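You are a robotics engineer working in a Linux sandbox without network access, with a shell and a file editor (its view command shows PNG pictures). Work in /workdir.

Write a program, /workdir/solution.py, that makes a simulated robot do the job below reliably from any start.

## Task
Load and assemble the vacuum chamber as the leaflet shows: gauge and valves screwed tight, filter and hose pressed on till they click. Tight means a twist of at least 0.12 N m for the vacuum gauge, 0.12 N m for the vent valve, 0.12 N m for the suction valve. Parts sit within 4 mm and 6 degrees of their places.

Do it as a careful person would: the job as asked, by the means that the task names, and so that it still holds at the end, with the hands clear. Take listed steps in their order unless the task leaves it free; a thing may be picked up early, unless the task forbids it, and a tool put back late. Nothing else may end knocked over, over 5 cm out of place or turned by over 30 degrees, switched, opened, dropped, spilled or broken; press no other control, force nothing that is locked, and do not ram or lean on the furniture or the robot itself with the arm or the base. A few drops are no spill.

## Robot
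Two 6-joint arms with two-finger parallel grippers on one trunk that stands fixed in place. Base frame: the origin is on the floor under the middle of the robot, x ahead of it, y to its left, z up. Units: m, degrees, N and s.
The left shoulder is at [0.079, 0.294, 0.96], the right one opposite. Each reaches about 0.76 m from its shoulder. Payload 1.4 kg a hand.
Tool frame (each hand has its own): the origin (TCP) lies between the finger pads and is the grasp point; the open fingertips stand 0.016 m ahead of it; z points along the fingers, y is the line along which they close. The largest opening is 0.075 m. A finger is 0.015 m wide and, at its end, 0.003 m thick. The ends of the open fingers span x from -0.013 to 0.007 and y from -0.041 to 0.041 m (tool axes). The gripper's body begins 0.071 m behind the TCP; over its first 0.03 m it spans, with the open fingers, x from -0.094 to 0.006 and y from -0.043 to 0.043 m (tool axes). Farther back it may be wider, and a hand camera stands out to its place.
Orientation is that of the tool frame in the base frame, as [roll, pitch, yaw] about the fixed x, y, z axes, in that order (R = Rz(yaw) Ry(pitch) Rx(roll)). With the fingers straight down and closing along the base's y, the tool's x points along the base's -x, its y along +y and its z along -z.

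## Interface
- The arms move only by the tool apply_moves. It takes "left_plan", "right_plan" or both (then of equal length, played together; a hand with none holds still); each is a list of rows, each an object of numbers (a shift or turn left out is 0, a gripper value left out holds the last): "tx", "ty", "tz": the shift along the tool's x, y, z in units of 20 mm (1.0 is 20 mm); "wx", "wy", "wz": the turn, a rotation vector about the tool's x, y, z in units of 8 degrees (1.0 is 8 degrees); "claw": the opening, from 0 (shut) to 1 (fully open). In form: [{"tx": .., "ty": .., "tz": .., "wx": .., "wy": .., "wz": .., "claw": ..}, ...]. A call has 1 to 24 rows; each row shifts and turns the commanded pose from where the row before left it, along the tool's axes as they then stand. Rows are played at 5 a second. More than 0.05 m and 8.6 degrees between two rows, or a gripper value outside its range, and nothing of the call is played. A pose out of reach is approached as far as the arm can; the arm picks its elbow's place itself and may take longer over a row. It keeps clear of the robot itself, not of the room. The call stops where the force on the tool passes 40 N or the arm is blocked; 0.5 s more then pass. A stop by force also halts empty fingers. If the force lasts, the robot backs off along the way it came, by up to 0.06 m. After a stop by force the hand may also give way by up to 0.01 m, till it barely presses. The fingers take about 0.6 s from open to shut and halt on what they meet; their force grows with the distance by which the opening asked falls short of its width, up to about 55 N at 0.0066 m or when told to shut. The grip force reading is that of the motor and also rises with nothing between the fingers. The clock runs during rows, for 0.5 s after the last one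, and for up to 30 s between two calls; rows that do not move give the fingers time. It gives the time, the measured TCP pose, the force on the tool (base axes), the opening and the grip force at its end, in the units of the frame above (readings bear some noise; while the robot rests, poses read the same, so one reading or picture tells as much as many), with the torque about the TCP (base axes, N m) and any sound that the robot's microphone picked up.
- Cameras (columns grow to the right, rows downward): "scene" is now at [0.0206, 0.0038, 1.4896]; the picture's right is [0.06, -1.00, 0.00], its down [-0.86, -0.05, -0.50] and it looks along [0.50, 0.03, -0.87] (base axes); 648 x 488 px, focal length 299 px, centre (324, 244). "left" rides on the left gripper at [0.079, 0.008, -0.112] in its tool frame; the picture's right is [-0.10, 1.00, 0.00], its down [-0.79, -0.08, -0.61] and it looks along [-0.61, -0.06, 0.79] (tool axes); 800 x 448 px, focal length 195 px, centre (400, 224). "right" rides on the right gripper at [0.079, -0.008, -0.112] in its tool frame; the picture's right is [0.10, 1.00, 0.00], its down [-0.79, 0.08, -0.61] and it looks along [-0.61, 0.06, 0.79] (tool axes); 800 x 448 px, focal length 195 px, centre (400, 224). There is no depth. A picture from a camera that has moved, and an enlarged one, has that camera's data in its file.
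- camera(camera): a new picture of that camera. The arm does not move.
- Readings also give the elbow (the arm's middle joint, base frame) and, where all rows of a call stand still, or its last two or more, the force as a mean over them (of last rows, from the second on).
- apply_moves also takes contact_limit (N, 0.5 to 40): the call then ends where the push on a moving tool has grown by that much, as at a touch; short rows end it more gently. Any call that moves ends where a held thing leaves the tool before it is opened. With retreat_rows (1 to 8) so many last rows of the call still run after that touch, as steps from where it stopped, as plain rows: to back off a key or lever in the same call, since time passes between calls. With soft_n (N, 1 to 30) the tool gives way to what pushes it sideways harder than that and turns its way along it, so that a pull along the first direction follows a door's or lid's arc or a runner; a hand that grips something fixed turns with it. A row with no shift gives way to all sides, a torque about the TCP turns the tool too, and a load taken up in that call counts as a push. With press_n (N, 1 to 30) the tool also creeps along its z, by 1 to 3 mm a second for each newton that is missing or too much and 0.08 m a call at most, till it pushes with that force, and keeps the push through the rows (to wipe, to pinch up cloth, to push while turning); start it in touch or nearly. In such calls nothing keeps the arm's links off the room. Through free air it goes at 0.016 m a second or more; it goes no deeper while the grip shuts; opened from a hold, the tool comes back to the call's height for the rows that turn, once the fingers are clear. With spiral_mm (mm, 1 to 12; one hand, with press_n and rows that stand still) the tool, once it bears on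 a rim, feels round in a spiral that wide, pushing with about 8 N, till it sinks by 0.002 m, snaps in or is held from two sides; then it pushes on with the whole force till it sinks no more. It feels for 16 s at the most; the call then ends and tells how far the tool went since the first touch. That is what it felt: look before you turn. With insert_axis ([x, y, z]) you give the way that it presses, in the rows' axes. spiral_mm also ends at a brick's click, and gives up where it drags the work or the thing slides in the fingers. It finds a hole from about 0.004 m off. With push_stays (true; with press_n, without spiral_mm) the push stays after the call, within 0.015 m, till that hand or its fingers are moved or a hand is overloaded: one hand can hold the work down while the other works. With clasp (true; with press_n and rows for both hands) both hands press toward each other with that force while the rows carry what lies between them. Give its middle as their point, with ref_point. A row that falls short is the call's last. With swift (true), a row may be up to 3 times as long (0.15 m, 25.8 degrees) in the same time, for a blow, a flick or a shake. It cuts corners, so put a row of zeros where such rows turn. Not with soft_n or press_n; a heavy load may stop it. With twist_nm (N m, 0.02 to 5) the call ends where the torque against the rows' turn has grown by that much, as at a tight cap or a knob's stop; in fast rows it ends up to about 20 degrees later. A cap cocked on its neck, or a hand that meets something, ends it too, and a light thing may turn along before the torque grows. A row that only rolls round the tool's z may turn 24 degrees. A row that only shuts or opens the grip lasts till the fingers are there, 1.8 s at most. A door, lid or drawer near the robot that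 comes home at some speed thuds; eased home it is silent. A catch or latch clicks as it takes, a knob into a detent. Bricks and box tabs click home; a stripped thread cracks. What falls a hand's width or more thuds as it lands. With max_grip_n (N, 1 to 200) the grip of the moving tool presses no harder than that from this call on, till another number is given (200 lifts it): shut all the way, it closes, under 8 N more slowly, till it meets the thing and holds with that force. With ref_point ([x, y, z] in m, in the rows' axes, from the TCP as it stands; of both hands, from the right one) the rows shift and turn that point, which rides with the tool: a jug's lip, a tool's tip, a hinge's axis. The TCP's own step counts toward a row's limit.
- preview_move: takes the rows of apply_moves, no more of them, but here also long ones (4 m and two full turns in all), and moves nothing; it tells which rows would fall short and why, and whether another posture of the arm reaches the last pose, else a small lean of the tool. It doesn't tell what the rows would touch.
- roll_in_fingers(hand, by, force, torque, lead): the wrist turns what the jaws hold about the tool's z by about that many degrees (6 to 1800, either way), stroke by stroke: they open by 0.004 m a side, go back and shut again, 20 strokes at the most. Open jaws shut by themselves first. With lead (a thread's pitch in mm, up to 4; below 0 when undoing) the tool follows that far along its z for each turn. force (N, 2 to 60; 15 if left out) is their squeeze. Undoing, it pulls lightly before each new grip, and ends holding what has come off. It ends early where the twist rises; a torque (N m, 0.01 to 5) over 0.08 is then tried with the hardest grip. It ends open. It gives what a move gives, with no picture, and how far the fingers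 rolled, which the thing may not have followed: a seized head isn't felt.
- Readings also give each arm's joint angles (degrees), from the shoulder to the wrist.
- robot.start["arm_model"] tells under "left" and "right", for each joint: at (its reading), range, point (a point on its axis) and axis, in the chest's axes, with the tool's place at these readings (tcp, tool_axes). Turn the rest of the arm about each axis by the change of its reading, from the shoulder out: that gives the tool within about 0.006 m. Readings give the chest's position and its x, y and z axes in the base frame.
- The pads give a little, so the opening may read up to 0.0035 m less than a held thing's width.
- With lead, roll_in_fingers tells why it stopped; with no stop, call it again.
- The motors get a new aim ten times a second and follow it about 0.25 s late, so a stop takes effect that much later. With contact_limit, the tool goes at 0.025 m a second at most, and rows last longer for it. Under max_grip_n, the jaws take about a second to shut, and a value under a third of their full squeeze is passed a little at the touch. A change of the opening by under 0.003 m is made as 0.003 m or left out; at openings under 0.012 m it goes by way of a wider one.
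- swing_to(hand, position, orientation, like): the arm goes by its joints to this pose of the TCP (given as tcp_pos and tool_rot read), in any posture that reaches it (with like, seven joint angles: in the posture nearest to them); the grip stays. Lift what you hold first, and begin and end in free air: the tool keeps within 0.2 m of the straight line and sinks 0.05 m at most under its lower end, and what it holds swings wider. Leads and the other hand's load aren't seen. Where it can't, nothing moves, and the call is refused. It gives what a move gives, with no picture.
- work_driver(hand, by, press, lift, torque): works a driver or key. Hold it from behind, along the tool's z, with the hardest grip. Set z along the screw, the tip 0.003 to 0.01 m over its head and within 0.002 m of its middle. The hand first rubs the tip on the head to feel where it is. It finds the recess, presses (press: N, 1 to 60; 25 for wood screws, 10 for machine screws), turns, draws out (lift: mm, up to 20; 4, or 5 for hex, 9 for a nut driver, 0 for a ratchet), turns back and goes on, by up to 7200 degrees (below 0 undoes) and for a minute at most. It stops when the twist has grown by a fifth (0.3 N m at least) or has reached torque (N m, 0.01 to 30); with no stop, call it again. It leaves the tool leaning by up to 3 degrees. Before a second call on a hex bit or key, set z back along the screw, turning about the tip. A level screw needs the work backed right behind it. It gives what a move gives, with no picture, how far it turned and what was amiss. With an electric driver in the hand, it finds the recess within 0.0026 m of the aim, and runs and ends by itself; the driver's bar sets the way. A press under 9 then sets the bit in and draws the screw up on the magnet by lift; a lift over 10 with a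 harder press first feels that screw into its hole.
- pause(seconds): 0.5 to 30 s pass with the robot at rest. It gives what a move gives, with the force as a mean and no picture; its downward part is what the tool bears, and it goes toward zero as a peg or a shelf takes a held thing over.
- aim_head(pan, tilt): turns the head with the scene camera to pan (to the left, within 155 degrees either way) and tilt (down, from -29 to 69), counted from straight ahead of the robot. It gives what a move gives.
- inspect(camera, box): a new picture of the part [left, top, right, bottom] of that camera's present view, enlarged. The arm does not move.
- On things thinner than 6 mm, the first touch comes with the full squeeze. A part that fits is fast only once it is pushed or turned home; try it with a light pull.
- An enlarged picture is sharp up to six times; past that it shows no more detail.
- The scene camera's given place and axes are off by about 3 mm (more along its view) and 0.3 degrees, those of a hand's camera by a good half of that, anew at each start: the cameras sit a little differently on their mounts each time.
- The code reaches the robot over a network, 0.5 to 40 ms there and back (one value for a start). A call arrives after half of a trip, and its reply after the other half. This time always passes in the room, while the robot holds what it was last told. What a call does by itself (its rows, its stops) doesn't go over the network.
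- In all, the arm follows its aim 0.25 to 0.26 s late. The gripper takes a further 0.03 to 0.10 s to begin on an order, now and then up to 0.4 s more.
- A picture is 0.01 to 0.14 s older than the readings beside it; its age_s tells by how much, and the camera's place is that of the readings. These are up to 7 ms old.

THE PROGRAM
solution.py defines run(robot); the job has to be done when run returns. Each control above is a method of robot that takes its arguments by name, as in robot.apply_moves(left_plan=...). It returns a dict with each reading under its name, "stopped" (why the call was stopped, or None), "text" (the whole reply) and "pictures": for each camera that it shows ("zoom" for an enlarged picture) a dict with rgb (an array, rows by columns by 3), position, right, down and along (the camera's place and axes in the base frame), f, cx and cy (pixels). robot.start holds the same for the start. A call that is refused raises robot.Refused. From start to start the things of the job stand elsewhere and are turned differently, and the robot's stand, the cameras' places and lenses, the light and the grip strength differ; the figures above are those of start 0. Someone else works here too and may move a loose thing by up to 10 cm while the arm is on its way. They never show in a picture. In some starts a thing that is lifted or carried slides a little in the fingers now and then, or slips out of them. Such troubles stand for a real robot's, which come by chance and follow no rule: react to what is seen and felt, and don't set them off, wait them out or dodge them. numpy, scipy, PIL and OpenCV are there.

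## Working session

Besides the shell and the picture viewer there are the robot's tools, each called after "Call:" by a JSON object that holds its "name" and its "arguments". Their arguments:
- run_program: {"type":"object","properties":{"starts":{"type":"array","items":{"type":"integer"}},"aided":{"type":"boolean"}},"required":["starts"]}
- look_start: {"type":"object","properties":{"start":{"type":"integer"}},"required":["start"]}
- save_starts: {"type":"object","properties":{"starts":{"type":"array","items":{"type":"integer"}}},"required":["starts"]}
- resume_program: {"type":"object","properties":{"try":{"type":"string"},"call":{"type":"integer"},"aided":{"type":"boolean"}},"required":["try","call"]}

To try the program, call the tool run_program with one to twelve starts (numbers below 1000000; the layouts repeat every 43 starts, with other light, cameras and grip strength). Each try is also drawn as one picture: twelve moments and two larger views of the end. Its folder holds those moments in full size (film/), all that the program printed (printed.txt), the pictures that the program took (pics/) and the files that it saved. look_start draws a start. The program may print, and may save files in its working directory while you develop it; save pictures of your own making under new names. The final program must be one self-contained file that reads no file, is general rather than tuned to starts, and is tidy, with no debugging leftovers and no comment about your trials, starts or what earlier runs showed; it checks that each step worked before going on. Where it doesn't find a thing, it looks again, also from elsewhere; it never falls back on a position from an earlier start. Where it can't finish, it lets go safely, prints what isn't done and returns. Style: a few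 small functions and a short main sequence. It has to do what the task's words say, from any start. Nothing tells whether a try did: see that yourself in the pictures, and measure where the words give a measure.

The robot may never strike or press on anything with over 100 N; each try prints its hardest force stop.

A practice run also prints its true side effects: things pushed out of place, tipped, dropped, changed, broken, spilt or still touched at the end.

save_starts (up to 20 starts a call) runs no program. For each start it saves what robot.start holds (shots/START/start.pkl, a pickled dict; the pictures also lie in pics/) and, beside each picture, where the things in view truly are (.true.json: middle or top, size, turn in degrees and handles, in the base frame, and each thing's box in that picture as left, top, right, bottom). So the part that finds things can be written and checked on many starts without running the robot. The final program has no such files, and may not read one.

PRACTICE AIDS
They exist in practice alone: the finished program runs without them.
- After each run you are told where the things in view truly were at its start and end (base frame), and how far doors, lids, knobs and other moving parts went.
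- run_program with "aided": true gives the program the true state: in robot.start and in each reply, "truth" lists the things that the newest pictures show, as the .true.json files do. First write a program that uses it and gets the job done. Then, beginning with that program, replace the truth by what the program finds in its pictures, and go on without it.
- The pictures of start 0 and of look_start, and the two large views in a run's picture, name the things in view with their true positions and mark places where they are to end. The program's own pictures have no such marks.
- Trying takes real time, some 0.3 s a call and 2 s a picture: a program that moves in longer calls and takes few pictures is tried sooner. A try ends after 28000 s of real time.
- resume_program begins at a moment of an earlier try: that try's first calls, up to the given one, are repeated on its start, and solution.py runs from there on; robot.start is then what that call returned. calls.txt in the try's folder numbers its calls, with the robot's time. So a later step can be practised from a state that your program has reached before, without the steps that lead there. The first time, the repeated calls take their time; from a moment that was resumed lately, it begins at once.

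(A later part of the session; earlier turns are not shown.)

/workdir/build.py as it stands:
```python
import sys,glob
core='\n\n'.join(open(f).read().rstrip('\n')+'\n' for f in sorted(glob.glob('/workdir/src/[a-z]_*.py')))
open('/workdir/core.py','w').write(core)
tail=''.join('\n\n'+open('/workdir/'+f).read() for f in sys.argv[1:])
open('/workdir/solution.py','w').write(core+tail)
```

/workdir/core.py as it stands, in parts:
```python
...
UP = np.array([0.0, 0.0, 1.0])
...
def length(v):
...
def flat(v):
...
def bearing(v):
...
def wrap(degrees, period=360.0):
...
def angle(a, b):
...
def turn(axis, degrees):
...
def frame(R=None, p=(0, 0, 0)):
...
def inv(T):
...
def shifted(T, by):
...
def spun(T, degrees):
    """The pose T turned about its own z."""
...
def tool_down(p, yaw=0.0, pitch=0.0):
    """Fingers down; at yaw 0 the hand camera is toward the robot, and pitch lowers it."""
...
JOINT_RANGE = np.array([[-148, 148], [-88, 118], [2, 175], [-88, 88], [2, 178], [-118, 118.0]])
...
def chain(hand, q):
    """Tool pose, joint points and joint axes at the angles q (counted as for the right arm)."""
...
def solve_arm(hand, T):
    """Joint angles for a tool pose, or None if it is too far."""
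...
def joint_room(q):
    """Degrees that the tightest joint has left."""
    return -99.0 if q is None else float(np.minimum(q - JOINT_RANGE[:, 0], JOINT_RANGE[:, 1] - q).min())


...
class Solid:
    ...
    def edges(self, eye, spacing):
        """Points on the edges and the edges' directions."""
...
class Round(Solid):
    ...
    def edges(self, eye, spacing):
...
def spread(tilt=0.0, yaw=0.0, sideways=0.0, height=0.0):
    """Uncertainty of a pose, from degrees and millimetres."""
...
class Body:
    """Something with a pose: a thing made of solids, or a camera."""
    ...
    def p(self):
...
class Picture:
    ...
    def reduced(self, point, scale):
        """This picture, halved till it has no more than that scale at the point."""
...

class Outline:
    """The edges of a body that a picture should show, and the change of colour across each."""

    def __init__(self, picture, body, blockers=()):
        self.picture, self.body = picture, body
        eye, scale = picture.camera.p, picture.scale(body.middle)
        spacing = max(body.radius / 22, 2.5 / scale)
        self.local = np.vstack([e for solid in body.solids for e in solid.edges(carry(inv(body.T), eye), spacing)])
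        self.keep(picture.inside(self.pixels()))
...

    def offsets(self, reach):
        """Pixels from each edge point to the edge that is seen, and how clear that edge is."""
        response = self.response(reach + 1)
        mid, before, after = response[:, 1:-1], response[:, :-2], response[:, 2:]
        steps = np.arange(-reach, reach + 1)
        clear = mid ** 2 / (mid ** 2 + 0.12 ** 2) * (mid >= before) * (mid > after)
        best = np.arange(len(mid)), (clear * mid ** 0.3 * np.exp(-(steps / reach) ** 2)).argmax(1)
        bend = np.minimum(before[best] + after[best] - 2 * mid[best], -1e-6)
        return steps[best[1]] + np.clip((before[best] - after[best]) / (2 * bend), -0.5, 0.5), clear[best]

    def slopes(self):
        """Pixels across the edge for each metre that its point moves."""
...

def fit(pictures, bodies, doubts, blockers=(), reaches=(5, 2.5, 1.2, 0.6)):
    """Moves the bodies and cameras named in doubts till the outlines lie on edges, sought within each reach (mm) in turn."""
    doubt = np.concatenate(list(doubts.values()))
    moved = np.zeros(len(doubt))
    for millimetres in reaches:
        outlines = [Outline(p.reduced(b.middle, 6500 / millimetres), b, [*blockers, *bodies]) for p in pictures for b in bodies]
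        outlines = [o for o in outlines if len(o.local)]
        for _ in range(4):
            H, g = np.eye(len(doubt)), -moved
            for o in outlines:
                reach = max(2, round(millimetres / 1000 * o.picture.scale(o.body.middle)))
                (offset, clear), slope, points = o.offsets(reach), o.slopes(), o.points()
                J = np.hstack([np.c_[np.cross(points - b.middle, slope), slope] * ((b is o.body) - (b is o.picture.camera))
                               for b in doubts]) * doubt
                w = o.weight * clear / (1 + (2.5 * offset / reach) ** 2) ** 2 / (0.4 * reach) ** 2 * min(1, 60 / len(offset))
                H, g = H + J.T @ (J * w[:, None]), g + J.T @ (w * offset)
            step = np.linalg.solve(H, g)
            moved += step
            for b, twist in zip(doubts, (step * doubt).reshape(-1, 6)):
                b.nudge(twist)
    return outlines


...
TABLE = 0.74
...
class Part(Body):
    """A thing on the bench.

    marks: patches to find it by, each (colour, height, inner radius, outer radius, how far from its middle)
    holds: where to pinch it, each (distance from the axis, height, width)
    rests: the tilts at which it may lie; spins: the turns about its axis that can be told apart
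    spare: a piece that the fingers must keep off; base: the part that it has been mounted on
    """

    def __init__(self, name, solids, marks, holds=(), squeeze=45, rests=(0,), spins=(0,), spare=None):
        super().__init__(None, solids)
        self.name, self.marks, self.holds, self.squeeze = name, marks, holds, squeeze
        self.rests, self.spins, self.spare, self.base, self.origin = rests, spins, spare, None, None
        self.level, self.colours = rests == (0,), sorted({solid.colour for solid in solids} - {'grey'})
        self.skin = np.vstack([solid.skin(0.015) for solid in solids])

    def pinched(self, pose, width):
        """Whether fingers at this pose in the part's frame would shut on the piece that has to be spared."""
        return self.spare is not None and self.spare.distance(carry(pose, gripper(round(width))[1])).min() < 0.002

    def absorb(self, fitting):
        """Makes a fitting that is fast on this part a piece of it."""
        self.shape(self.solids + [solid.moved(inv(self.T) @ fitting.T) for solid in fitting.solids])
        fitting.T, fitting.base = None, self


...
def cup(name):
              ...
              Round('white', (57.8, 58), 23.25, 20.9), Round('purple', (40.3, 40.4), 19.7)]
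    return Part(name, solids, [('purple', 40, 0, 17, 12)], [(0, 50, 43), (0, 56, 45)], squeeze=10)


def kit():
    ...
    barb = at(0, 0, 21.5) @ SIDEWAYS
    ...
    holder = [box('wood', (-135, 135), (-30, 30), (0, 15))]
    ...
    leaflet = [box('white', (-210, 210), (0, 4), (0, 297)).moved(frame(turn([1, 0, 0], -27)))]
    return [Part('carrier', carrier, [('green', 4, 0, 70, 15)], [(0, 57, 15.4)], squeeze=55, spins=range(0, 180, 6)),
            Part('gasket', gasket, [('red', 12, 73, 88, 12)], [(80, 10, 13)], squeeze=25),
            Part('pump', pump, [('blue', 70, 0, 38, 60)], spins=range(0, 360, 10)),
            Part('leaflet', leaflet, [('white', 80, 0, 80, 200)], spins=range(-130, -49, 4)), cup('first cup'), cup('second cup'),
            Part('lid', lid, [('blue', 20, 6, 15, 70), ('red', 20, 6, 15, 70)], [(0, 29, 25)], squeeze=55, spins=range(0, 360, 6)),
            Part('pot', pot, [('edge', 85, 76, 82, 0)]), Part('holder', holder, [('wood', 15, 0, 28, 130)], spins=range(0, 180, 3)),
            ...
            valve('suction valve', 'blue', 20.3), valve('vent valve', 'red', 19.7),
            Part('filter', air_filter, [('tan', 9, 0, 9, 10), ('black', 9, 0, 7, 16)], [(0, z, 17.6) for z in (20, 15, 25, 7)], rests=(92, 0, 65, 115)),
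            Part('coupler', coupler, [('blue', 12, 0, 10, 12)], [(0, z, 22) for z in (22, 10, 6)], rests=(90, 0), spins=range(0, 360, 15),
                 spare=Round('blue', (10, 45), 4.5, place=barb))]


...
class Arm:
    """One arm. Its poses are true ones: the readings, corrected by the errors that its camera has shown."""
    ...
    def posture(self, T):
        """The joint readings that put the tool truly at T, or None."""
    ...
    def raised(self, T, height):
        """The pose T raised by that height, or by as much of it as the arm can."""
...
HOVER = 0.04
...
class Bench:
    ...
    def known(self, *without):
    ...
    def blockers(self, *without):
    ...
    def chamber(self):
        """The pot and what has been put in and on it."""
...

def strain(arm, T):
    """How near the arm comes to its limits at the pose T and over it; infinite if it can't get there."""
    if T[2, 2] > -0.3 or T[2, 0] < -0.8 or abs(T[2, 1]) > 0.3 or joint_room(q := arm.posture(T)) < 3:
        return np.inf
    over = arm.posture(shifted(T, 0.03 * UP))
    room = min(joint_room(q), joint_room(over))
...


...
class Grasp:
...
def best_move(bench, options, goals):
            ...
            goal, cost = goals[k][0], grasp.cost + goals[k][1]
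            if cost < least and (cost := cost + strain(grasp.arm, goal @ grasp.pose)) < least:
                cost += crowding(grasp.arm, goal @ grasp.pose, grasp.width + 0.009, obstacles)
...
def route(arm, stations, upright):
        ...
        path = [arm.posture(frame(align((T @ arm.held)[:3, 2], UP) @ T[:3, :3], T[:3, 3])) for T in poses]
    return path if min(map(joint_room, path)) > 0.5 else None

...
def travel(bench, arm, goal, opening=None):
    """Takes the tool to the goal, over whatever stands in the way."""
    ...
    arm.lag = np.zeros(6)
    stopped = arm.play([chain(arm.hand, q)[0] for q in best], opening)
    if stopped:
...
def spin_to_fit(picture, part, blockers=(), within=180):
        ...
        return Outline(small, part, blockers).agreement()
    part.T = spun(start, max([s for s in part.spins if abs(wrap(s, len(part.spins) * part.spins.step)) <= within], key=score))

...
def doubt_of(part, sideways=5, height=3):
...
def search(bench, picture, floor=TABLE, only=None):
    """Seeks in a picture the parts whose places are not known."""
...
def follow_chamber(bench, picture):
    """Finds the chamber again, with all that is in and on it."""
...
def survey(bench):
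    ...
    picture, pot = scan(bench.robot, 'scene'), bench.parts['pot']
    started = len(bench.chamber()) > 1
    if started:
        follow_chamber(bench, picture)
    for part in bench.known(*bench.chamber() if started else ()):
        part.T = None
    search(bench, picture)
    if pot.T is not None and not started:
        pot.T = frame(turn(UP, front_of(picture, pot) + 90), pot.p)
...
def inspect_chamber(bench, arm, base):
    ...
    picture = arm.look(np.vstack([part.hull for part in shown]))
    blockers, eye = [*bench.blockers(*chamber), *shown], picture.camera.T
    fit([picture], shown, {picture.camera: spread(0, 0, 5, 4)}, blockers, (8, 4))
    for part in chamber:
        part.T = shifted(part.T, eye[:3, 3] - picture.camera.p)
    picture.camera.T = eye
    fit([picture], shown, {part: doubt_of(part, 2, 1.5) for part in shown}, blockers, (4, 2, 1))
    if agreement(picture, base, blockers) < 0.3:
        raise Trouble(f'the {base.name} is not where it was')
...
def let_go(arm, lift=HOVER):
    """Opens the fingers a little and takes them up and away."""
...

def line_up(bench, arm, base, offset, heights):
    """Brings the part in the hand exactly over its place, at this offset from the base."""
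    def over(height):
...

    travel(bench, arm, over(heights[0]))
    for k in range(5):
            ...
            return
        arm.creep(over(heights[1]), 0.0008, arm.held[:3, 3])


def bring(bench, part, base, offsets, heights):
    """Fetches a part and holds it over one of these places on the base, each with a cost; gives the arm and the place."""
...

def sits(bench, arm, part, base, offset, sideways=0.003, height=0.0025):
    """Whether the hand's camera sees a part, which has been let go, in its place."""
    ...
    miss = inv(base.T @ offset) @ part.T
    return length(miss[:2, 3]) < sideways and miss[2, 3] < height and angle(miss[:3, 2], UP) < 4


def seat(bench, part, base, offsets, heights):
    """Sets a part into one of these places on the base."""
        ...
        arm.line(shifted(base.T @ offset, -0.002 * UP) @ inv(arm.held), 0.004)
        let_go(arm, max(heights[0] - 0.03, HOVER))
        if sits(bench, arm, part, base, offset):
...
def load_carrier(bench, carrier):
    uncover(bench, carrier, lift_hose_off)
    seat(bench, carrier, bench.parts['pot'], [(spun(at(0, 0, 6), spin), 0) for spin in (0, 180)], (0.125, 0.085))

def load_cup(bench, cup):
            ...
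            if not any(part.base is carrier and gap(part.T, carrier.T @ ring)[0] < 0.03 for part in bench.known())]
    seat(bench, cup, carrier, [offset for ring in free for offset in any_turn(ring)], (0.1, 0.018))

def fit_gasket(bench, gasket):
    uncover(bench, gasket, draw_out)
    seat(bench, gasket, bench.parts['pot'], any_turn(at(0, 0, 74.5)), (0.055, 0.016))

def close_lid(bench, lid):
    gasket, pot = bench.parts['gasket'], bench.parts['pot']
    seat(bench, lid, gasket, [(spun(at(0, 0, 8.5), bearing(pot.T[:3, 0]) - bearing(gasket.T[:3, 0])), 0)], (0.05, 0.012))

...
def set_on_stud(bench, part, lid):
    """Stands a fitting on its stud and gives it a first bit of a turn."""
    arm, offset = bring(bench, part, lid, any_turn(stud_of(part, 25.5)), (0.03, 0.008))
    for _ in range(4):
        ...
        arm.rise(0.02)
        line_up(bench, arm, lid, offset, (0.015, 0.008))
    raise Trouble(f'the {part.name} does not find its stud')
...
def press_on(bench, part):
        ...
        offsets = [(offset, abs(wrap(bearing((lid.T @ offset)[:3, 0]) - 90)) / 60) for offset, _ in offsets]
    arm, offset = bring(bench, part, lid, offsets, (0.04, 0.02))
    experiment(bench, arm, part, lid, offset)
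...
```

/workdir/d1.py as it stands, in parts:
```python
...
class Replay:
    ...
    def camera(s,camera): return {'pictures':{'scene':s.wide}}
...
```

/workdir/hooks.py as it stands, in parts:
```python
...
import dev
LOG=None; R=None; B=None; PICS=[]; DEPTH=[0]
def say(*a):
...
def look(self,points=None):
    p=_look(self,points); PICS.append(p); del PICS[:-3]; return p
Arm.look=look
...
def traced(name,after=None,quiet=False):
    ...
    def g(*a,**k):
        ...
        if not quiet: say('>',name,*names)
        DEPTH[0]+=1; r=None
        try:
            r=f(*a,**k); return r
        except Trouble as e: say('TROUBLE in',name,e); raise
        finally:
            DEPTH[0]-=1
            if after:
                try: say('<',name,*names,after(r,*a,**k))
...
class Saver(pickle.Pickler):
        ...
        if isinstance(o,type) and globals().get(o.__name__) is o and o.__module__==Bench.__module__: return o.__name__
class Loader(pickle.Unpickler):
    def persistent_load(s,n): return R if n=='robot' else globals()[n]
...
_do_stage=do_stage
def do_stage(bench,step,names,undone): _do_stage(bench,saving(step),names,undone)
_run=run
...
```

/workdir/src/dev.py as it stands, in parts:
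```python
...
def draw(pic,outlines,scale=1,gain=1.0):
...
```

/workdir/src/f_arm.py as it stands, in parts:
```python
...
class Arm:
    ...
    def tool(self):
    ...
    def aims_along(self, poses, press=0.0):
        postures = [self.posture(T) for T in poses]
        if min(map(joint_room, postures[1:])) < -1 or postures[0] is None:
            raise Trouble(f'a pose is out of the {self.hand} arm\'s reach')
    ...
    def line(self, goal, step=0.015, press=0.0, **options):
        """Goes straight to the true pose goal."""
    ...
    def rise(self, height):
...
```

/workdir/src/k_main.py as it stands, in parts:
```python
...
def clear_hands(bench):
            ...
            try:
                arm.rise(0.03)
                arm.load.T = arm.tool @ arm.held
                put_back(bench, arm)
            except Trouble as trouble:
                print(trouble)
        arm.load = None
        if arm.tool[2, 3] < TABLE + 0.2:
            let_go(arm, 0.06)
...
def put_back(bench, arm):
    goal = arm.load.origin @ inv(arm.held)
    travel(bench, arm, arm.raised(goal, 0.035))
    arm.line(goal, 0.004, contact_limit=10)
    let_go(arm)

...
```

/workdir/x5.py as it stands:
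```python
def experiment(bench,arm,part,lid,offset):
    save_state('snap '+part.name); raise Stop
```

```bash
cd /workdir; python - <<'E'
import re
def sub(path,old,new,count=1):
    s=open(path).read(); assert old in s,(path,old); open(path,'w').write(s.replace(old,new,count))
sub('src/a_base.py','''    """Degrees that the tightest joint has left."""
    return -99.0 if q is None else float(np.minimum(q - JOINT_RANGE[:, 0], JOINT_RANGE[:, 1] - q).min())''',
'''    """Degrees that the tightest joint has left; the wrist bends less far when the elbow is stretched."""
    return -99.0 if q is None else float(min(np.minimum(q - JOINT_RANGE[:, 0], JOINT_RANGE[:, 1] - q).min(), 77 + q[2] / 8 - q[3]))''')
sub('src/d_fit.py','''    def offsets(self, reach):
        """Pixels from each edge point to the edge that is seen, and how clear that edge is."""
        response = self.response(reach + 1)
        mid, before, after = response[:, 1:-1], response[:, :-2], response[:, 2:]
        steps = np.arange(-reach, reach + 1)
        clear = mid ** 2 / (mid ** 2 + 0.12 ** 2) * (mid >= before) * (mid > after)
''','''    def offsets(self, reach):
        """Pixels from each edge point to the edge that is seen, and how clear that edge is."""
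        response = self.response(reach + 1)
        mid, before, after = response[:, 1:-1], response[:, :-2], response[:, 2:]
        steps, clear = np.arange(-reach, reach + 1), crests(response)
''')
sub('src/d_fit.py','''class Outline:''','''def crests(response):
    """How clear an edge each place of a response is (0 to 1), apart from its two ends."""
    mid = response[:, 1:-1]
    return mid ** 2 / (mid ** 2 + 0.12 ** 2) * (mid >= response[:, :-2]) * (mid > response[:, 2:])


class Outline:''')
sub('src/d_fit.py','''def fit(pictures,''','''def best_shift(picture, bodies, blockers, likely):
    """The shift, near to the likely one, that lays the outlines of these bodies best on the picture's edges."""
    shifts = np.mgrid[-9:9.1:0.75, -9:9.1:0.75, -7.5:7.6:1.5].reshape(3, -1).T / 1000
    score, total = np.zeros(len(shifts)), 1e-6
    for body in bodies:
        outline = Outline(picture.reduced(body.middle, 3000), body, blockers)
        if len(outline.local):
            some = np.arange(0, len(outline.local), len(outline.local) // 400 + 1)
            steps = np.rint(np.float32(shifts + likely) @ np.float32(outline.slopes()[some].T)).astype(np.int32)
            reach = np.abs(steps).max()
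            clear = ndimage.gaussian_filter1d(crests(outline.response(reach + 1))[some], 1.2) * 3
            score, total = score + clear[np.arange(len(some)), steps + reach] @ outline.weight[some], total + outline.weight[some].sum()
    return likely + shifts[np.argmax(score / total - (shifts ** 2).sum(1) / 0.035 ** 2)]


def fit(pictures,''')
sub('src/e_parts.py','''    spare: a piece that the fingers must keep off; base: the part that it has been mounted on
    """

    def __init__(self, name, solids, marks, holds=(), squeeze=45, rests=(0,), spins=(0,), spare=None):
        super().__init__(None, solids)
        self.name, self.marks, self.holds, self.squeeze = name, marks, holds, squeeze
''','''    hover: the heights over its place to which it is brought, and at which it is lined up
    spare: a piece that the fingers must keep off; base: the part that it has been mounted on
    """

    def __init__(self, name, solids, marks, holds=(), squeeze=45, rests=(0,), spins=(0,), hover=(30, 8), spare=None):
        super().__init__(None, solids)
        self.name, self.marks, self.holds, self.squeeze, self.hover = name, marks, holds, squeeze, np.array(hover) / 1000
''')
sub('src/e_parts.py','squeeze=10)','squeeze=10, hover=(95, 18))')
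sub('src/e_parts.py','squeeze=55, spins=range(0, 180, 6))','squeeze=55, spins=range(0, 180, 6), hover=(105, 87))')
sub('src/e_parts.py','squeeze=25)','squeeze=25, hover=(50, 16))')
sub('src/e_parts.py','squeeze=55, spins=range(0, 360, 6))','squeeze=55, spins=range(0, 360, 6), hover=(45, 12))')
sub('src/e_parts.py','rests=(92, 0, 65, 115))','rests=(92, 0, 65, 115),\n                 hover=(35, 18))')
sub('src/e_parts.py','''                 spare=Round''','''                 hover=(35, 18), spare=Round''')
sub('src/g_plan.py','''def strain(arm, T):
    """How near the arm comes to its limits at the pose T and over it; infinite if it can't get there."""''','''def strain(arm, T, height=0.03):
    """How near the arm comes to its limits at the pose T and that high over it; infinite if it can't get there."""''')
sub('src/g_plan.py','over = arm.posture(shifted(T, 0.03 * UP))','over = arm.posture(shifted(T, height * UP))')
sub('src/g_plan.py','strain(grasp.arm, goal @ grasp.pose))','strain(grasp.arm, goal @ grasp.pose, grasp.part.hover[0]))')
sub('src/g_plan.py','''    return path if min(map(joint_room, path)) > 0.5 else None''','''    return path if min(map(joint_room, path)) > min(0.5, joint_room(stations[0]) - 1) else None''')
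sub('src/g_plan.py','''[chain(arm.hand, q)[0] for q in best]''','''[chain(arm.hand, q)[0] for q in best + best[-1:] * 2]''')
sub('src/h_find.py','''    part.T = spun(start, max([s for s in part.spins if abs(wrap(s, len(part.spins) * part.spins.step)) <= within], key=score))''',
'''    spins = wrap(np.array(part.spins), len(part.spins) * part.spins.step)
    part.T = spun(start, max(spins[np.abs(spins) <= within], key=score))''')
sub('src/h_find.py','''    started = len(bench.chamber()) > 1
    if started:
        follow_chamber(bench, picture)
    for part in bench.known(*bench.chamber() if started else ()):
        part.T = None
    search(bench, picture)
    if pot.T is not None and not started:''','''    if pot.T is not None:
        follow_chamber(bench, picture)
    for part in bench.known(*bench.chamber()):
        part.T = None
    search(bench, picture)
    if bench.chamber() == [pot]:''')
sub('src/i_job.py','''    blockers, eye = [*bench.blockers(*chamber), *shown], picture.camera.T
    fit([picture], shown, {picture.camera: spread(0, 0, 5, 4)}, blockers, (8, 4))
    for part in chamber:
        part.T = shifted(part.T, eye[:3, 3] - picture.camera.p)
    picture.camera.T = eye
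    fit([picture], shown, {part: doubt_of(part, 2, 1.5) for part in shown}, blockers, (4, 2, 1))
''','''    blockers = [*bench.blockers(*chamber), *shown]
    shift = best_shift(picture, shown, blockers, (TABLE - bench.parts['pot'].p[2]) / 2 * UP)
    for part in chamber:
        part.T = shifted(part.T, shift)
    fit([picture], [base], {base: spread(0, 5 * (len(base.spins) > 1), 1, 0.5)}, blockers, (3, 1.5, 0.8) if len(base.spins) > 1 else (1, 0.7))
''')
sub('src/i_job.py','def line_up(bench, arm, base, offset, heights):','def line_up(bench, arm, base, offset):')
sub('src/i_job.py','travel(bench, arm, over(heights[0]))','travel(bench, arm, arm.raised(over(0), arm.load.hover[0]))')
sub('src/i_job.py','over(heights[1])','over(arm.load.hover[1])')
sub('src/i_job.py','def bring(bench, part, base, offsets, heights):','def bring(bench, part, base, offsets):')
sub('src/i_job.py','line_up(bench, arm, base, offset, heights)','line_up(bench, arm, base, offset)')
sub('src/i_job.py','def seat(bench, part, base, offsets, heights):','def seat(bench, part, base, offsets):')
sub('src/i_job.py','bring(bench, part, base, offsets, heights)','bring(bench, part, base, offsets)')
sub('src/i_job.py','max(heights[0] - 0.03, HOVER)','max(part.hover[0] - 0.02, HOVER)')
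sub('src/i_job.py','''    return length(miss[:2, 3]) < sideways and miss[2, 3] < height and angle(miss[:3, 2], UP) < 4
''','''    if length(miss[:2, 3]) > sideways or miss[2, 3] > height or angle(miss[:3, 2], UP) > 3:
        return False
    part.T = base.T @ offset @ frame(turn(UP, bearing(miss[:3, 0])), flat(miss[:3, 3]))
    return True
''')
sub('src/i_job.py','sideways=0.003, height=0.0025','sideways=0.0035, height=0.003')
s=open('src/j_steps.py').read()
for h in [', (0.125, 0.085)',', (0.1, 0.018)',', (0.055, 0.016)',', (0.05, 0.012)',', (0.03, 0.008)',', (0.015, 0.008)',', (0.04, 0.02)']:
    assert h in s; s=s.replace(h,'')
open('src/j_steps.py','w').write(s)
sub('hooks.py','''        DEPTH[0]+=1; r=None
        try:
''','''        DEPTH[0]+=1; r=None; case=name in CASES and snapshot((B,a,k,R.truth)); n0=R.n; del TAKEN[:len(TAKEN)*(not DEPTH[1])]; DEPTH[1]+=bool(case)
        try:
''')
sub('hooks.py','''            DEPTH[0]-=1
''','''            DEPTH[0]-=1; DEPTH[1]-=bool(case)
            if case and not DEPTH[1]: pickle.dump((name,case,TAKEN[:],R.truth),open('case_%04d_%s.pkl'%(R.n,name),'wb'))
''')
sub('hooks.py','DEPTH=[0]','DEPTH=[0,0]; TAKEN=[]; CASES=("inspect_part","inspect_load","inspect_chamber","sits")')
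sub('hooks.py','''del PICS[:-3]; return p''','''del PICS[:-3]; TAKEN.append((cv2.imencode('.png',np.uint8(p.rgb),[16,1])[1],p.f,p.centre,p.camera.T)); return p''')
sub('hooks.py','''class Loader(''','''class Light(Saver):
    def persistent_id(s,o):
        if isinstance(o,np.ndarray) and o.ndim==3 and o.size>1e5: return 'BIG'
        return Saver.persistent_id(s,o)
BIG=None
def snapshot(x):
    import io
    f=io.BytesIO(); Light(f).dump(x); return f.getvalue()
class Loader(''')
E
cat > case.py <<'E'
"""replays saved look calls offline"""
import sys,io,pickle,glob; sys.path.insert(0,'/workdir/src')
import core,dev; from core import *
G=vars(core)
class L(pickle.Unpickler):
    def persistent_load(s,n): return G.get(n)
TRUE={'pot':'chamber pot','carrier':'cup carrier','first cup':'silicone cup','second cup':'silicone cup','gasket':'rim gasket','lid':'chamber lid','gauge':'vacuum gauge','filter':'air filter','coupler':'hose coupler','holder':'fittings holder'}
def load(f):
    name,blob,taken,truth=pickle.load(open(f,'rb')); B,a,k,_=L(io.BytesIO(blob)).load()
    pics=[Picture(cv2.imdecode(p,1),f_,c,Body(T)) for p,f_,c,T in taken]; it=iter(pics*3)
    Arm.look=lambda s,points=None: next(it)
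    return name,B,a,k,pics,truth
def err(p,truth):
    t=min([t for t in truth if t['name']==TRUE.get(p.name,p.name)],key=lambda t:length(t['centre']-p.middle)); return ((p.middle-t['centre'])*1000).round(1)
def overlay(pic,B,parts): return dev.draw(pic,[Outline(pic,b,B.blockers()) for b in parts],gain=min(2.5,110/np.median(pic.rgb)))
E
python build.py hooks.py x5.py; python - <<'E'
from core import *
for hand,side in (('left',-1),('right',1)):
  for x, y, yaw, pitch in ((0.42, 0.14, 25, 15), (0.42, 0.1, 95, 5), (0.45, 0.08, 35, 40), (0.42, 0.16, -50, 5)):
    q=solve_arm(hand,tool_down([x, -side * y, TABLE + 0.18], side * yaw, pitch)); print(q.round(),joint_room(q))
for x,y in ((0.5, 0.14), (0.42, 0.42), (0.33, 0.1)):
    q=solve_arm('left',tool_down([x, y, TABLE + 0.22], 0, 10)); print(q.round(),joint_room(q))
E
```

```text
[-24.  23.  89.  52.  90.   1.] 35.587290190981406
[-33.  35.  72.  71.  94.  62.] 15.30690009476477
[-28.  15. 108.  17.  94.   5.] 67.39539235160633
[-17.  28.  83.  68.  85. -67.] 19.803541357494282
[24. 23. 89. 52. 90. -1.] 35.587290190981406
[ 33.  35.  72.  71.  86. -62.] 15.30690009476477
[ 28.  15. 108.  17.  86.  -5.] 67.39539235160633
[17. 28. 83. 68. 95. 67.] 19.803541357494282
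[-19.  54.  29.  88.  87. -19.] -7.015349749350776
[18. 24. 79. 68. 93. 18.] 19.243267356852428
[-35.  14.  92.  65.  84. -35.] 22.507564948898647
```

```bash
cd /workdir; cat > ed.py <<'E'
def sub(path,old,new,count=1):
    s=open('/workdir/'+path).read(); assert old in s,(path,old); open('/workdir/'+path,'w').write(s.replace(old,new,count))
E
python - <<'E'
from ed import sub
sub('src/h_find.py','TABLE + 0.22], 0, 10))','TABLE + 0.22], 0, 25))')
sub('src/k_main.py','''            try:
                arm.rise(0.03)
                arm.load.T = arm.tool @ arm.held
                put_back(bench, arm)
            except Trouble as trouble:
                print(trouble)
''','''            put_back(bench, arm)
''')
sub('src/k_main.py','''    goal = arm.load.origin @ inv(arm.held)
    travel(bench, arm, arm.raised(goal, 0.035))
    arm.line(goal, 0.004, contact_limit=10)
    let_go(arm)''','''    """Sets the part in the hand down where it came from or, with no way there, on what is under it."""
    goal = arm.load.origin @ inv(arm.held)
    try:
        arm.rise(0.03)
        travel(bench, arm, arm.raised(goal, 0.035))
    except Trouble:
        goal = shifted(arm.tool, (goal[2, 3] - arm.tool[2, 3]) * UP)
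    arm.line(goal, 0.004, contact_limit=10)
    let_go(arm)''')
sub('src/f_arm.py','''        if min(map(joint_room, postures[1:])) < -1 or postures[0] is None:''','''        if any(q is None for q in postures) or min(map(joint_room, postures)) < min(0, joint_room(postures[0])) - 2:''')
sub('hooks.py','''def do_stage(bench,step,names,undone): _do''','''TROUBLES=[0]
_clear=clear_hands
def clear_hands(bench):
    TROUBLES[0]+=1
    if TROUBLES[0]>globals().get('MAXT',3): raise Stop
    _clear(bench)
def do_stage(bench,step,names,undone): _do''')
E
python build.py hooks.py x5.py
```

```text
(no output)
```

Call:
{"name": "run_program", "arguments": {"starts": [0,4,16], "aided": true}}

```text
start 0: the program ran to its end; ended at 625 s after 282 calls; force stops 0; side effects: vc lid is still touched; picture: runs/030_start0/film.png
truly, at the start (base frame, m): chamber pot middle [0.442, 0.027, 0.782], turned -92.0 degrees; cup carrier middle [0.348, 0.217, 0.774], turned 102.0 degrees; silicone cup middle [0.383, 0.438, 0.769], turned 147.0 degrees; silicone cup middle [0.309, -0.06, 0.769], turned 124.0 degrees; rim gasket middle [0.567, 0.249, 0.747], turned -91.0 degrees; chamber lid middle [0.377, -0.215, 0.76], turned 85.0 degrees; vacuum gauge middle [0.621, 0.072, 0.764], turned -149.0 degrees; vent valve middle [0.636, -0.146, 0.75], turned -26.0 degrees; suction valve middle [0.614, -0.382, 0.756], turned -19.0 degrees; air filter middle [0.519, -0.394, 0.749], turned 116.0 degrees; hose coupler middle [0.433, 0.371, 0.757], turned 164.0 degrees; vacuum hose middle [0.551, 0.272, 0.758]; fittings holder middle [0.564, -0.257, 0.752], turned -92.0 degrees
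truly, at the end (base frame, m): chamber pot middle [0.442, 0.027, 0.782], turned -92.0 degrees; cup carrier middle [0.443, 0.026, 0.78], turned 88.0 degrees; silicone cup middle [0.445, 0.067, 0.779], turned -33.0 degrees; silicone cup middle [0.44, -0.017, 0.779], turned -32.0 degrees; rim gasket middle [0.443, 0.026, 0.821], turned -122.0 degrees; chamber lid middle [0.373, -0.212, 0.789], turned 84.0 degrees; vacuum gauge middle [0.621, 0.072, 0.764], turned -149.0 degrees; vent valve middle [0.636, -0.146, 0.75], turned -26.0 degrees; hose coupler middle [0.421, 0.373, 0.751], turned 164.0 degrees; fittings holder middle [0.564, -0.257, 0.752], turned -92.0 degrees
the left arm finds no free way
the second cup is not where it was
the right arm finds no free way
the right arm finds no free way

start 4: the program ran to its end; ended at 522 s after 253 calls; force stops 0; side effects: vc lid is still touched; picture: runs/030_start4/film.png
truly, at the start (base frame, m): chamber pot middle [0.382, 0.069, 0.782], turned -90.0 degrees; cup carrier middle [0.328, 0.263, 0.774], turned -79.0 degrees; silicone cup middle [0.277, 0.427, 0.769], turned -133.0 degrees; silicone cup middle [0.254, 0.037, 0.769], turned 107.0 degrees; rim gasket middle [0.524, 0.311, 0.747], turned -89.0 degrees; chamber lid middle [0.362, -0.164, 0.76], turned -93.0 degrees; vacuum gauge middle [0.56, -0.333, 0.764], turned 44.0 degrees; vent valve middle [0.586, -0.044, 0.75], turned -18.0 degrees; suction valve middle [0.598, -0.14, 0.75], turned 50.0 degrees; air filter middle [0.584, -0.205, 0.749], turned 95.0 degrees; hose coupler middle [0.405, 0.435, 0.763], turned -90.0 degrees; fittings holder middle [0.507, -0.174, 0.752], turned -88.0 degrees; vacuum hose middle [0.649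, 0.395, 0.754]
truly, at the end (base frame, m): chamber pot middle [0.382, 0.069, 0.782], turned -90.0 degrees; cup carrier middle [0.382, 0.07, 0.78], turned -89.0 degrees; silicone cup middle [0.381, 0.112, 0.779], turned 98.0 degrees; silicone cup middle [0.383, 0.029, 0.779], turned -81.0 degrees; rim gasket middle [0.381, 0.069, 0.821], turned 113.0 degrees; chamber lid middle [0.369, 0.065, 0.877], turned -96.0 degrees; vacuum gauge middle [0.56, -0.333, 0.764], turned 44.0 degrees; vent valve middle [0.586, -0.044, 0.75], turned -18.0 degrees; suction valve middle [0.598, -0.14, 0.75], turned 50.0 degrees; air filter middle [0.584, -0.205, 0.749], turned 95.0 degrees; hose coupler middle [0.405, 0.435, 0.763], turned -90.0 degrees; fittings holder middle [0.507, -0.174, 0.752], turned -88.0 degrees; leaflet middle [0.756, -0.037, 0.873], turned -88.0 degrees; vacuum pump middle [0.755, 0.269, 0.809], turned -90.0 degrees
the right arm was stopped: stopped in row 6 (right hand): the held thing left the tool; the commanded pose is now the measured one
the gasket is not where it was
the gasket is not where it was
the gasket is not where it was

start 16: the program ran to its end; ended at 529 s after 220 calls; force stops 0; side effects: none; picture: runs/030_start16/film.png
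truly, at the start (base frame, m): chamber pot middle [0.381, -0.004, 0.782], turned -93.0 degrees; cup carrier middle [0.289, 0.184, 0.774], turned 3.0 degrees; silicone cup middle [0.221, 0.04, 0.769], turned -52.0 degrees; silicone cup middle [0.218, -0.106, 0.769], turned -98.0 degrees; rim gasket middle [0.47, 0.19, 0.747], turned -90.0 degrees; chamber lid middle [0.293, -0.26, 0.76], turned 13.0 degrees; vacuum gauge middle [0.385, -0.428, 0.764], turned -8.0 degrees; vent valve middle [0.497, -0.417, 0.766], turned -161.0 degrees; suction valve middle [0.509, -0.221, 0.764], turned -21.0 degrees; air filter middle [0.535, -0.128, 0.749], turned -161.0 degrees; hose coupler middle [0.337, 0.371, 0.753], turned 84.0 degrees; fittings holder middle [0.474, -0.295, 0.752], turned -87.0 degrees; vacuum hose middle [0.578, 0.277, 0.753]; vacuum pump middle [0.673, 0.123, 0.809], turned -98.0 degrees; leaflet middle [0.673, -0.222, 0.873], turned -92.0 degrees
truly, at the end (base frame, m): chamber pot middle [0.381, -0.004, 0.782], turned -93.0 degrees; cup carrier middle [0.382, -0.004, 0.78], turned -93.0 degrees; silicone cup middle [0.379, -0.046, 0.779], turned 42.0 degrees; silicone cup middle [0.385, 0.037, 0.779], turned 137.0 degrees; rim gasket middle [0.392, -0.006, 0.828], turned -67.0 degrees; chamber lid middle [0.293, -0.26, 0.76], turned 13.0 degrees; vacuum gauge middle [0.385, -0.428, 0.764], turned -8.0 degrees; vent valve middle [0.497, -0.417, 0.766], turned -161.0 degrees; suction valve middle [0.509, -0.221, 0.764], turned -21.0 degrees; air filter middle [0.535, -0.128, 0.749], turned -161.0 degrees; hose coupler middle [0.337, 0.371, 0.753], turned 84.0 degrees; vacuum pump middle [0.673, 0.123, 0.809], turned -98.0 degrees; vacuum hose middle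 [0.578, 0.277, 0.753]; fittings holder middle [0.474, -0.295, 0.752], turned -87.0 degrees; leaflet middle [0.673, -0.222, 0.873], turned -92.0 degrees; twine middle [0.1, -0.99, 0.935], turned -90.0 degrees
the fingers missed the first cup
the fingers missed the first cup
the fingers missed the first cup
the gasket is not seen in its place
```

```bash
cd /workdir; cat > lg.sh <<'E'
#!/bin/bash
# lg.sh run from to : compact log
sed -e 's/f[0-9]\{4\}_[a-z_]*.jpg //; s/inspect_//; s/array//g; s/np.float64//g; s/[()'"'"']//g; s/  */ /g; s/< //' runs/$1/out.txt | awk -v a=${2:-0} -v b=${3:-99999} '{n=substr($1,2)+0; if (n>=a && n<=b) print}' | cut -c1-${W:-170}
E
chmod +x lg.sh; ./lg.sh 030_start0 30 | grep -v "> pick\|> appr\| load "
```

```text
[30 68s] calibrate right [ 0.5, -0.5, -0.8, -0. , 0.8, -0. ], [ 0.6, -5.6, 1.8]
[30 68s] STATE 30 carrier
[33 75s] part left carrier [0.65], [-0.8 -6. 0.1] tilt 0/0
[33 75s] approach carrier left [347. 211. 796.] pitch 0 yaw -124 cost 0.3 open 39 hold [ 0. 0. 57.] -> left [437. 20. 803.] pitch 0 yaw -137
[36 82s] part left carrier [0.66], [-0.5 -4.9 0.1] tilt 0/0
[40 87s] > line_up left pot
[43 91s] chamber left pot [0.6], [-0.6 -7. 5. ] tilt 0/0, yaw -92.2/-92.0, rel [ -2.1 -6.4 109.8]
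[51 112s] chamber left pot [0.65], [-0.5 -6.5 6.9] tilt 0/0, yaw -92.2/-92.0, rel [ 0. 0.2 89.4]
[56 122s] chamber left pot [0.7], [ 0.8 -5.7 6.9] tilt 0/0, yaw -92.2/-92.0, None
[57 122s] sits left carrier pot True, [0.6], [ 1.2 -6.9 4.4] tilt 0/0, [-2.2, -0.5, 0. ]
[57 122s] DONE carrier
[59 132s] STATE 59 first cup
[61 136s] part left first cup [0.87], [-1.8 -4.5 0. ] tilt 0/0
[61 136s] approach first cup left [381. 434. 789.] pitch 0 yaw 75 cost 0.3 open 67 hold [ 0. 0. 50.] -> left [445. 61. 804.] pitch 0 yaw -98
[63 140s] part left first cup [0.86], [-2.1 -3.6 -0.2] tilt 0/0
[67 147s] > line_up left carrier
[71 154s] chamber left carrier [0.56], [-1.2 -7.6 2.4] tilt 0/0, yaw 86.5/88.0, rel [ 41.8 -2.1 104.4]
[75 162s] chamber left carrier [0.59], [-1.2 -7.9 1.8] tilt 0/0, yaw 85.3/88.0, rel [42.5 -0.2 23.8]
[79 169s] chamber left carrier [0.5], [-0.6 -7.7 2.8] tilt 0/0, yaw 86.8/88.0, rel [41.7 0.2 20.7]
[84 175s] chamber left carrier [0.57], [-2.2 -6.8 4.6] tilt 0/0, yaw 87.4/88.0, None
[85 175s] sits left first cup carrier True, [0.75], [-2. -5.9 4.3] tilt 0/0, [-0.3, 0.2, 0. ]
[85 175s] DONE first cup
[86 181s] STATE 86 second cup
[89 194s] part left second cup [0.88], [-1.7 -7. 6.8] tilt 0/0
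[89 194s] approach second cup left [307. -67. 802.] pitch -10 yaw -120 cost 0.6 open 69 hold [ 0. 0. 56.] -> left [439. -23. 810.] pitch -10 yaw 67
[91 201s] part left second cup [0.77], [-2.5 -8.1 6.9] tilt 1/0
[95 208s] > line_up left carrier
[95 208s] TROUBLE in line_up the left arm finds no free way
[95 208s] > clear_hands
[95 208s] > put_back left
[115 227s] survey gask 7 pump ? leaf 15 seco 6 lid 7 pot 6 hold 7 gaug 7 suct 6 vent 10 filt 9 coup 13
[115 227s] STATE 115 second cup
[118 264s] TROUBLE in part the second cup is not where it was
[118 264s] part left second cup [0.01], [-13.3 -68.9 0.7] tilt 0/0
[118 264s] TROUBLE in approach the second cup is not where it was
[118 264s] approach ? TypeError"NoneType object is not subscriptable"
[118 264s] > clear_hands
[132 274s] survey gask 7 pump ? leaf 15 seco 6 lid 7 pot 6 hold 7 gaug 7 suct 6 vent 10 filt 9 coup 13
[132 274s] STATE 132 second cup
[136 316s] part left second cup [0.87], [-1.5 -7.7 4.4] tilt 0/0
[136 316s] approach second cup left [315. -2. 800.] pitch -10 yaw -135 cost 0.6 open 69 hold [ 0. 0. 56.] -> left [434. -22. 810.] pitch -10 yaw 66
[138 324s] part left second cup [0.68], [-1.5 -8.2 4.2] tilt 1/0
[142 330s] > line_up left carrier
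[147 342s] chamber left carrier [0.6], [ -0.1 -10. 2.5] tilt 0/0, yaw 85.3/88.0, rel [-37.9 9.1 93. ]
[151 350s] chamber left carrier [0.5], [ -1.8 -11.9 1.5] tilt 0/0, yaw 85.3/88.0, rel [-40.1 -1.4 23.3]
[157 364s] chamber left carrier [0.51], [ -1.4 -11.9 2.4] tilt 0/0, yaw 85.2/88.0, rel [-42.2 0.5 21. ]
[162 370s] chamber left carrier [0.52], [ -1.4 -12.2 3.1] tilt 0/0, yaw 85.3/88.0, None
[163 370s] sits left second cup carrier True, [0.29], [ -1. -11.5 2.8] tilt 0/0, [-0.6, 0.7, 0. ]
[163 370s] DONE second cup
[174 377s] survey gask 7 pump ? leaf 15 lid 7 pot 10 hold 7 gaug 7 suct 6 vent 10 filt 8 coup 13
[174 377s] STATE 174 gasket
[174 377s] > draw_out gasket
[176 404s] part left gasket [0.69], [-1.9 -6.8 -0. ] tilt 0/0
[176 404s] approach gasket left [524. 311. 758.] pitch 10 yaw 30 cost 1.7 open 37 hold [-41.4 68.5 18.9] -> left [460. 247. 759.] pitch 10 yaw 30
[179 412s] part left gasket [0.7], [-2.3 -6.1 -0.2] tilt 0/0
[198 428s] survey gask 6 pump ? leaf 15 lid 7 pot 10 hold 7 gaug 7 suct 6 vent 10 filt 8 coup 10
[198 428s] > draw_out gasket
[200 456s] part left gasket [0.71], [-3.6 -5.1 0.7] tilt 0/0
[200 456s] approach gasket left [516. 262. 759.] pitch 20 yaw -15 cost 1.8 open 37 hold [17.7 78.1 18.5] -> left [569. 231. 759.] pitch 20 yaw -15
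[203 464s] part left gasket [0.72], [-3.8 -4.8 -0.2] tilt 0/0
[222 481s] survey gask 6 pump ? leaf 15 lid 7 pot 10 hold 7 gaug 7 suct 6 vent 10 filt 8 coup 10
[224 509s] part left gasket [0.75], [-2.8 -7. 1.3] tilt 0/0
[224 509s] approach gasket left [528. 230. 758.] pitch 10 yaw 15 cost 1.7 open 37 hold [-21.9 77. 16.9] -> left [435. 97. 834.] pitch 10 yaw 3
[227 516s] part left gasket [0.73], [-2.3 -4.8 1.3] tilt 0/0
[231 522s] > line_up left pot
[234 526s] chamber left pot [0.57], [-1.5 -7.1 6. ] tilt 0/0, yaw -92.2/-92.0, rel [ -0.5 -3.5 117.3]
[238 533s] chamber left pot [0.65], [-2.3 -8.1 4.7] tilt 0/0, yaw -92.2/-92.0, rel [-0.5 0.3 90.8]
[243 539s] chamber left pot [0.55], [-2.1 -7.5 7. ] tilt 0/0, yaw -92.2/-92.0, None
[244 539s] sits left gasket pot True, [0.66], [-2.6 -6.4 4.8] tilt 0/0, [0.4, 0.3, 0. ]
[244 539s] DONE gasket
[245 544s] STATE 245 lid
[247 551s] part right lid [0.67], [ 0.7 -6.4 3.9] tilt 0/0
[247 551s] approach lid right [ 377. -219. 776.] pitch -20 yaw 100 cost 1.1 open 49 hold [ 2.3 0.6 35.6] -> right [441. 17. 862.] pitch -20 yaw -77
[250 560s] part right lid [0.67], [ 0.8 -6.7 4. ] tilt 0/0
[254 566s] > line_up right gasket
[254 566s] TROUBLE in line_up the right arm finds no free way
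[254 566s] > clear_hands
[254 566s] > put_back right
[273 584s] survey pump ? leaf 15 lid 7 pot 7 hold 7 gaug 7 suct 6 vent 10 filt 8 coup 10
[273 584s] STATE 273 lid
[275 613s] part right lid [0.67], [ 0.1 -6.3 4.1] tilt 0/0
[275 613s] approach lid right [ 376. -219. 776.] pitch -20 yaw 99 cost 1.1 open 49 hold [ 2.3 0.6 35.6] -> right [441. 17. 862.] pitch -20 yaw -77
[277 619s] part right lid [0.66], [ 0.4 -6.4 3.6] tilt 0/0
[281 624s] > line_up right gasket
[281 624s] TROUBLE in line_up the right arm finds no free way
[281 624s] cpu 219
[282 624s] END chamber pot [0. 0. 0.] -92.0 0
[282 624s] END cup carrier [ 1. -1. -2.] 88.0 0
[282 624s] END silicone cup [ 3. 40. -3.] -33.0 0
[282 624s] END silicone cup [ -2. -44. -3.] -32.0 0
[282 624s] END rim gasket [ 1. -1. 39.] -122.0 0
[282 624s] END chamber lid [ -69. -239. 7.] 84.0 1
[282 624s] END vacuum gauge [179. 45. -18.] -149.0 0
[282 624s] END vent valve [ 194. -173. -32.] -26.0 91
[282 624s] END suction valve [ 172. -409. -26.] -19.0 79
[282 624s] END air filter [ 77. -421. -33.] 116.0 92
[282 624s] END hose coupler [-21. 346. -31.] 164.0 90
[282 624s] END fittings holder [ 122. -284. -30.] -92.0 0
```

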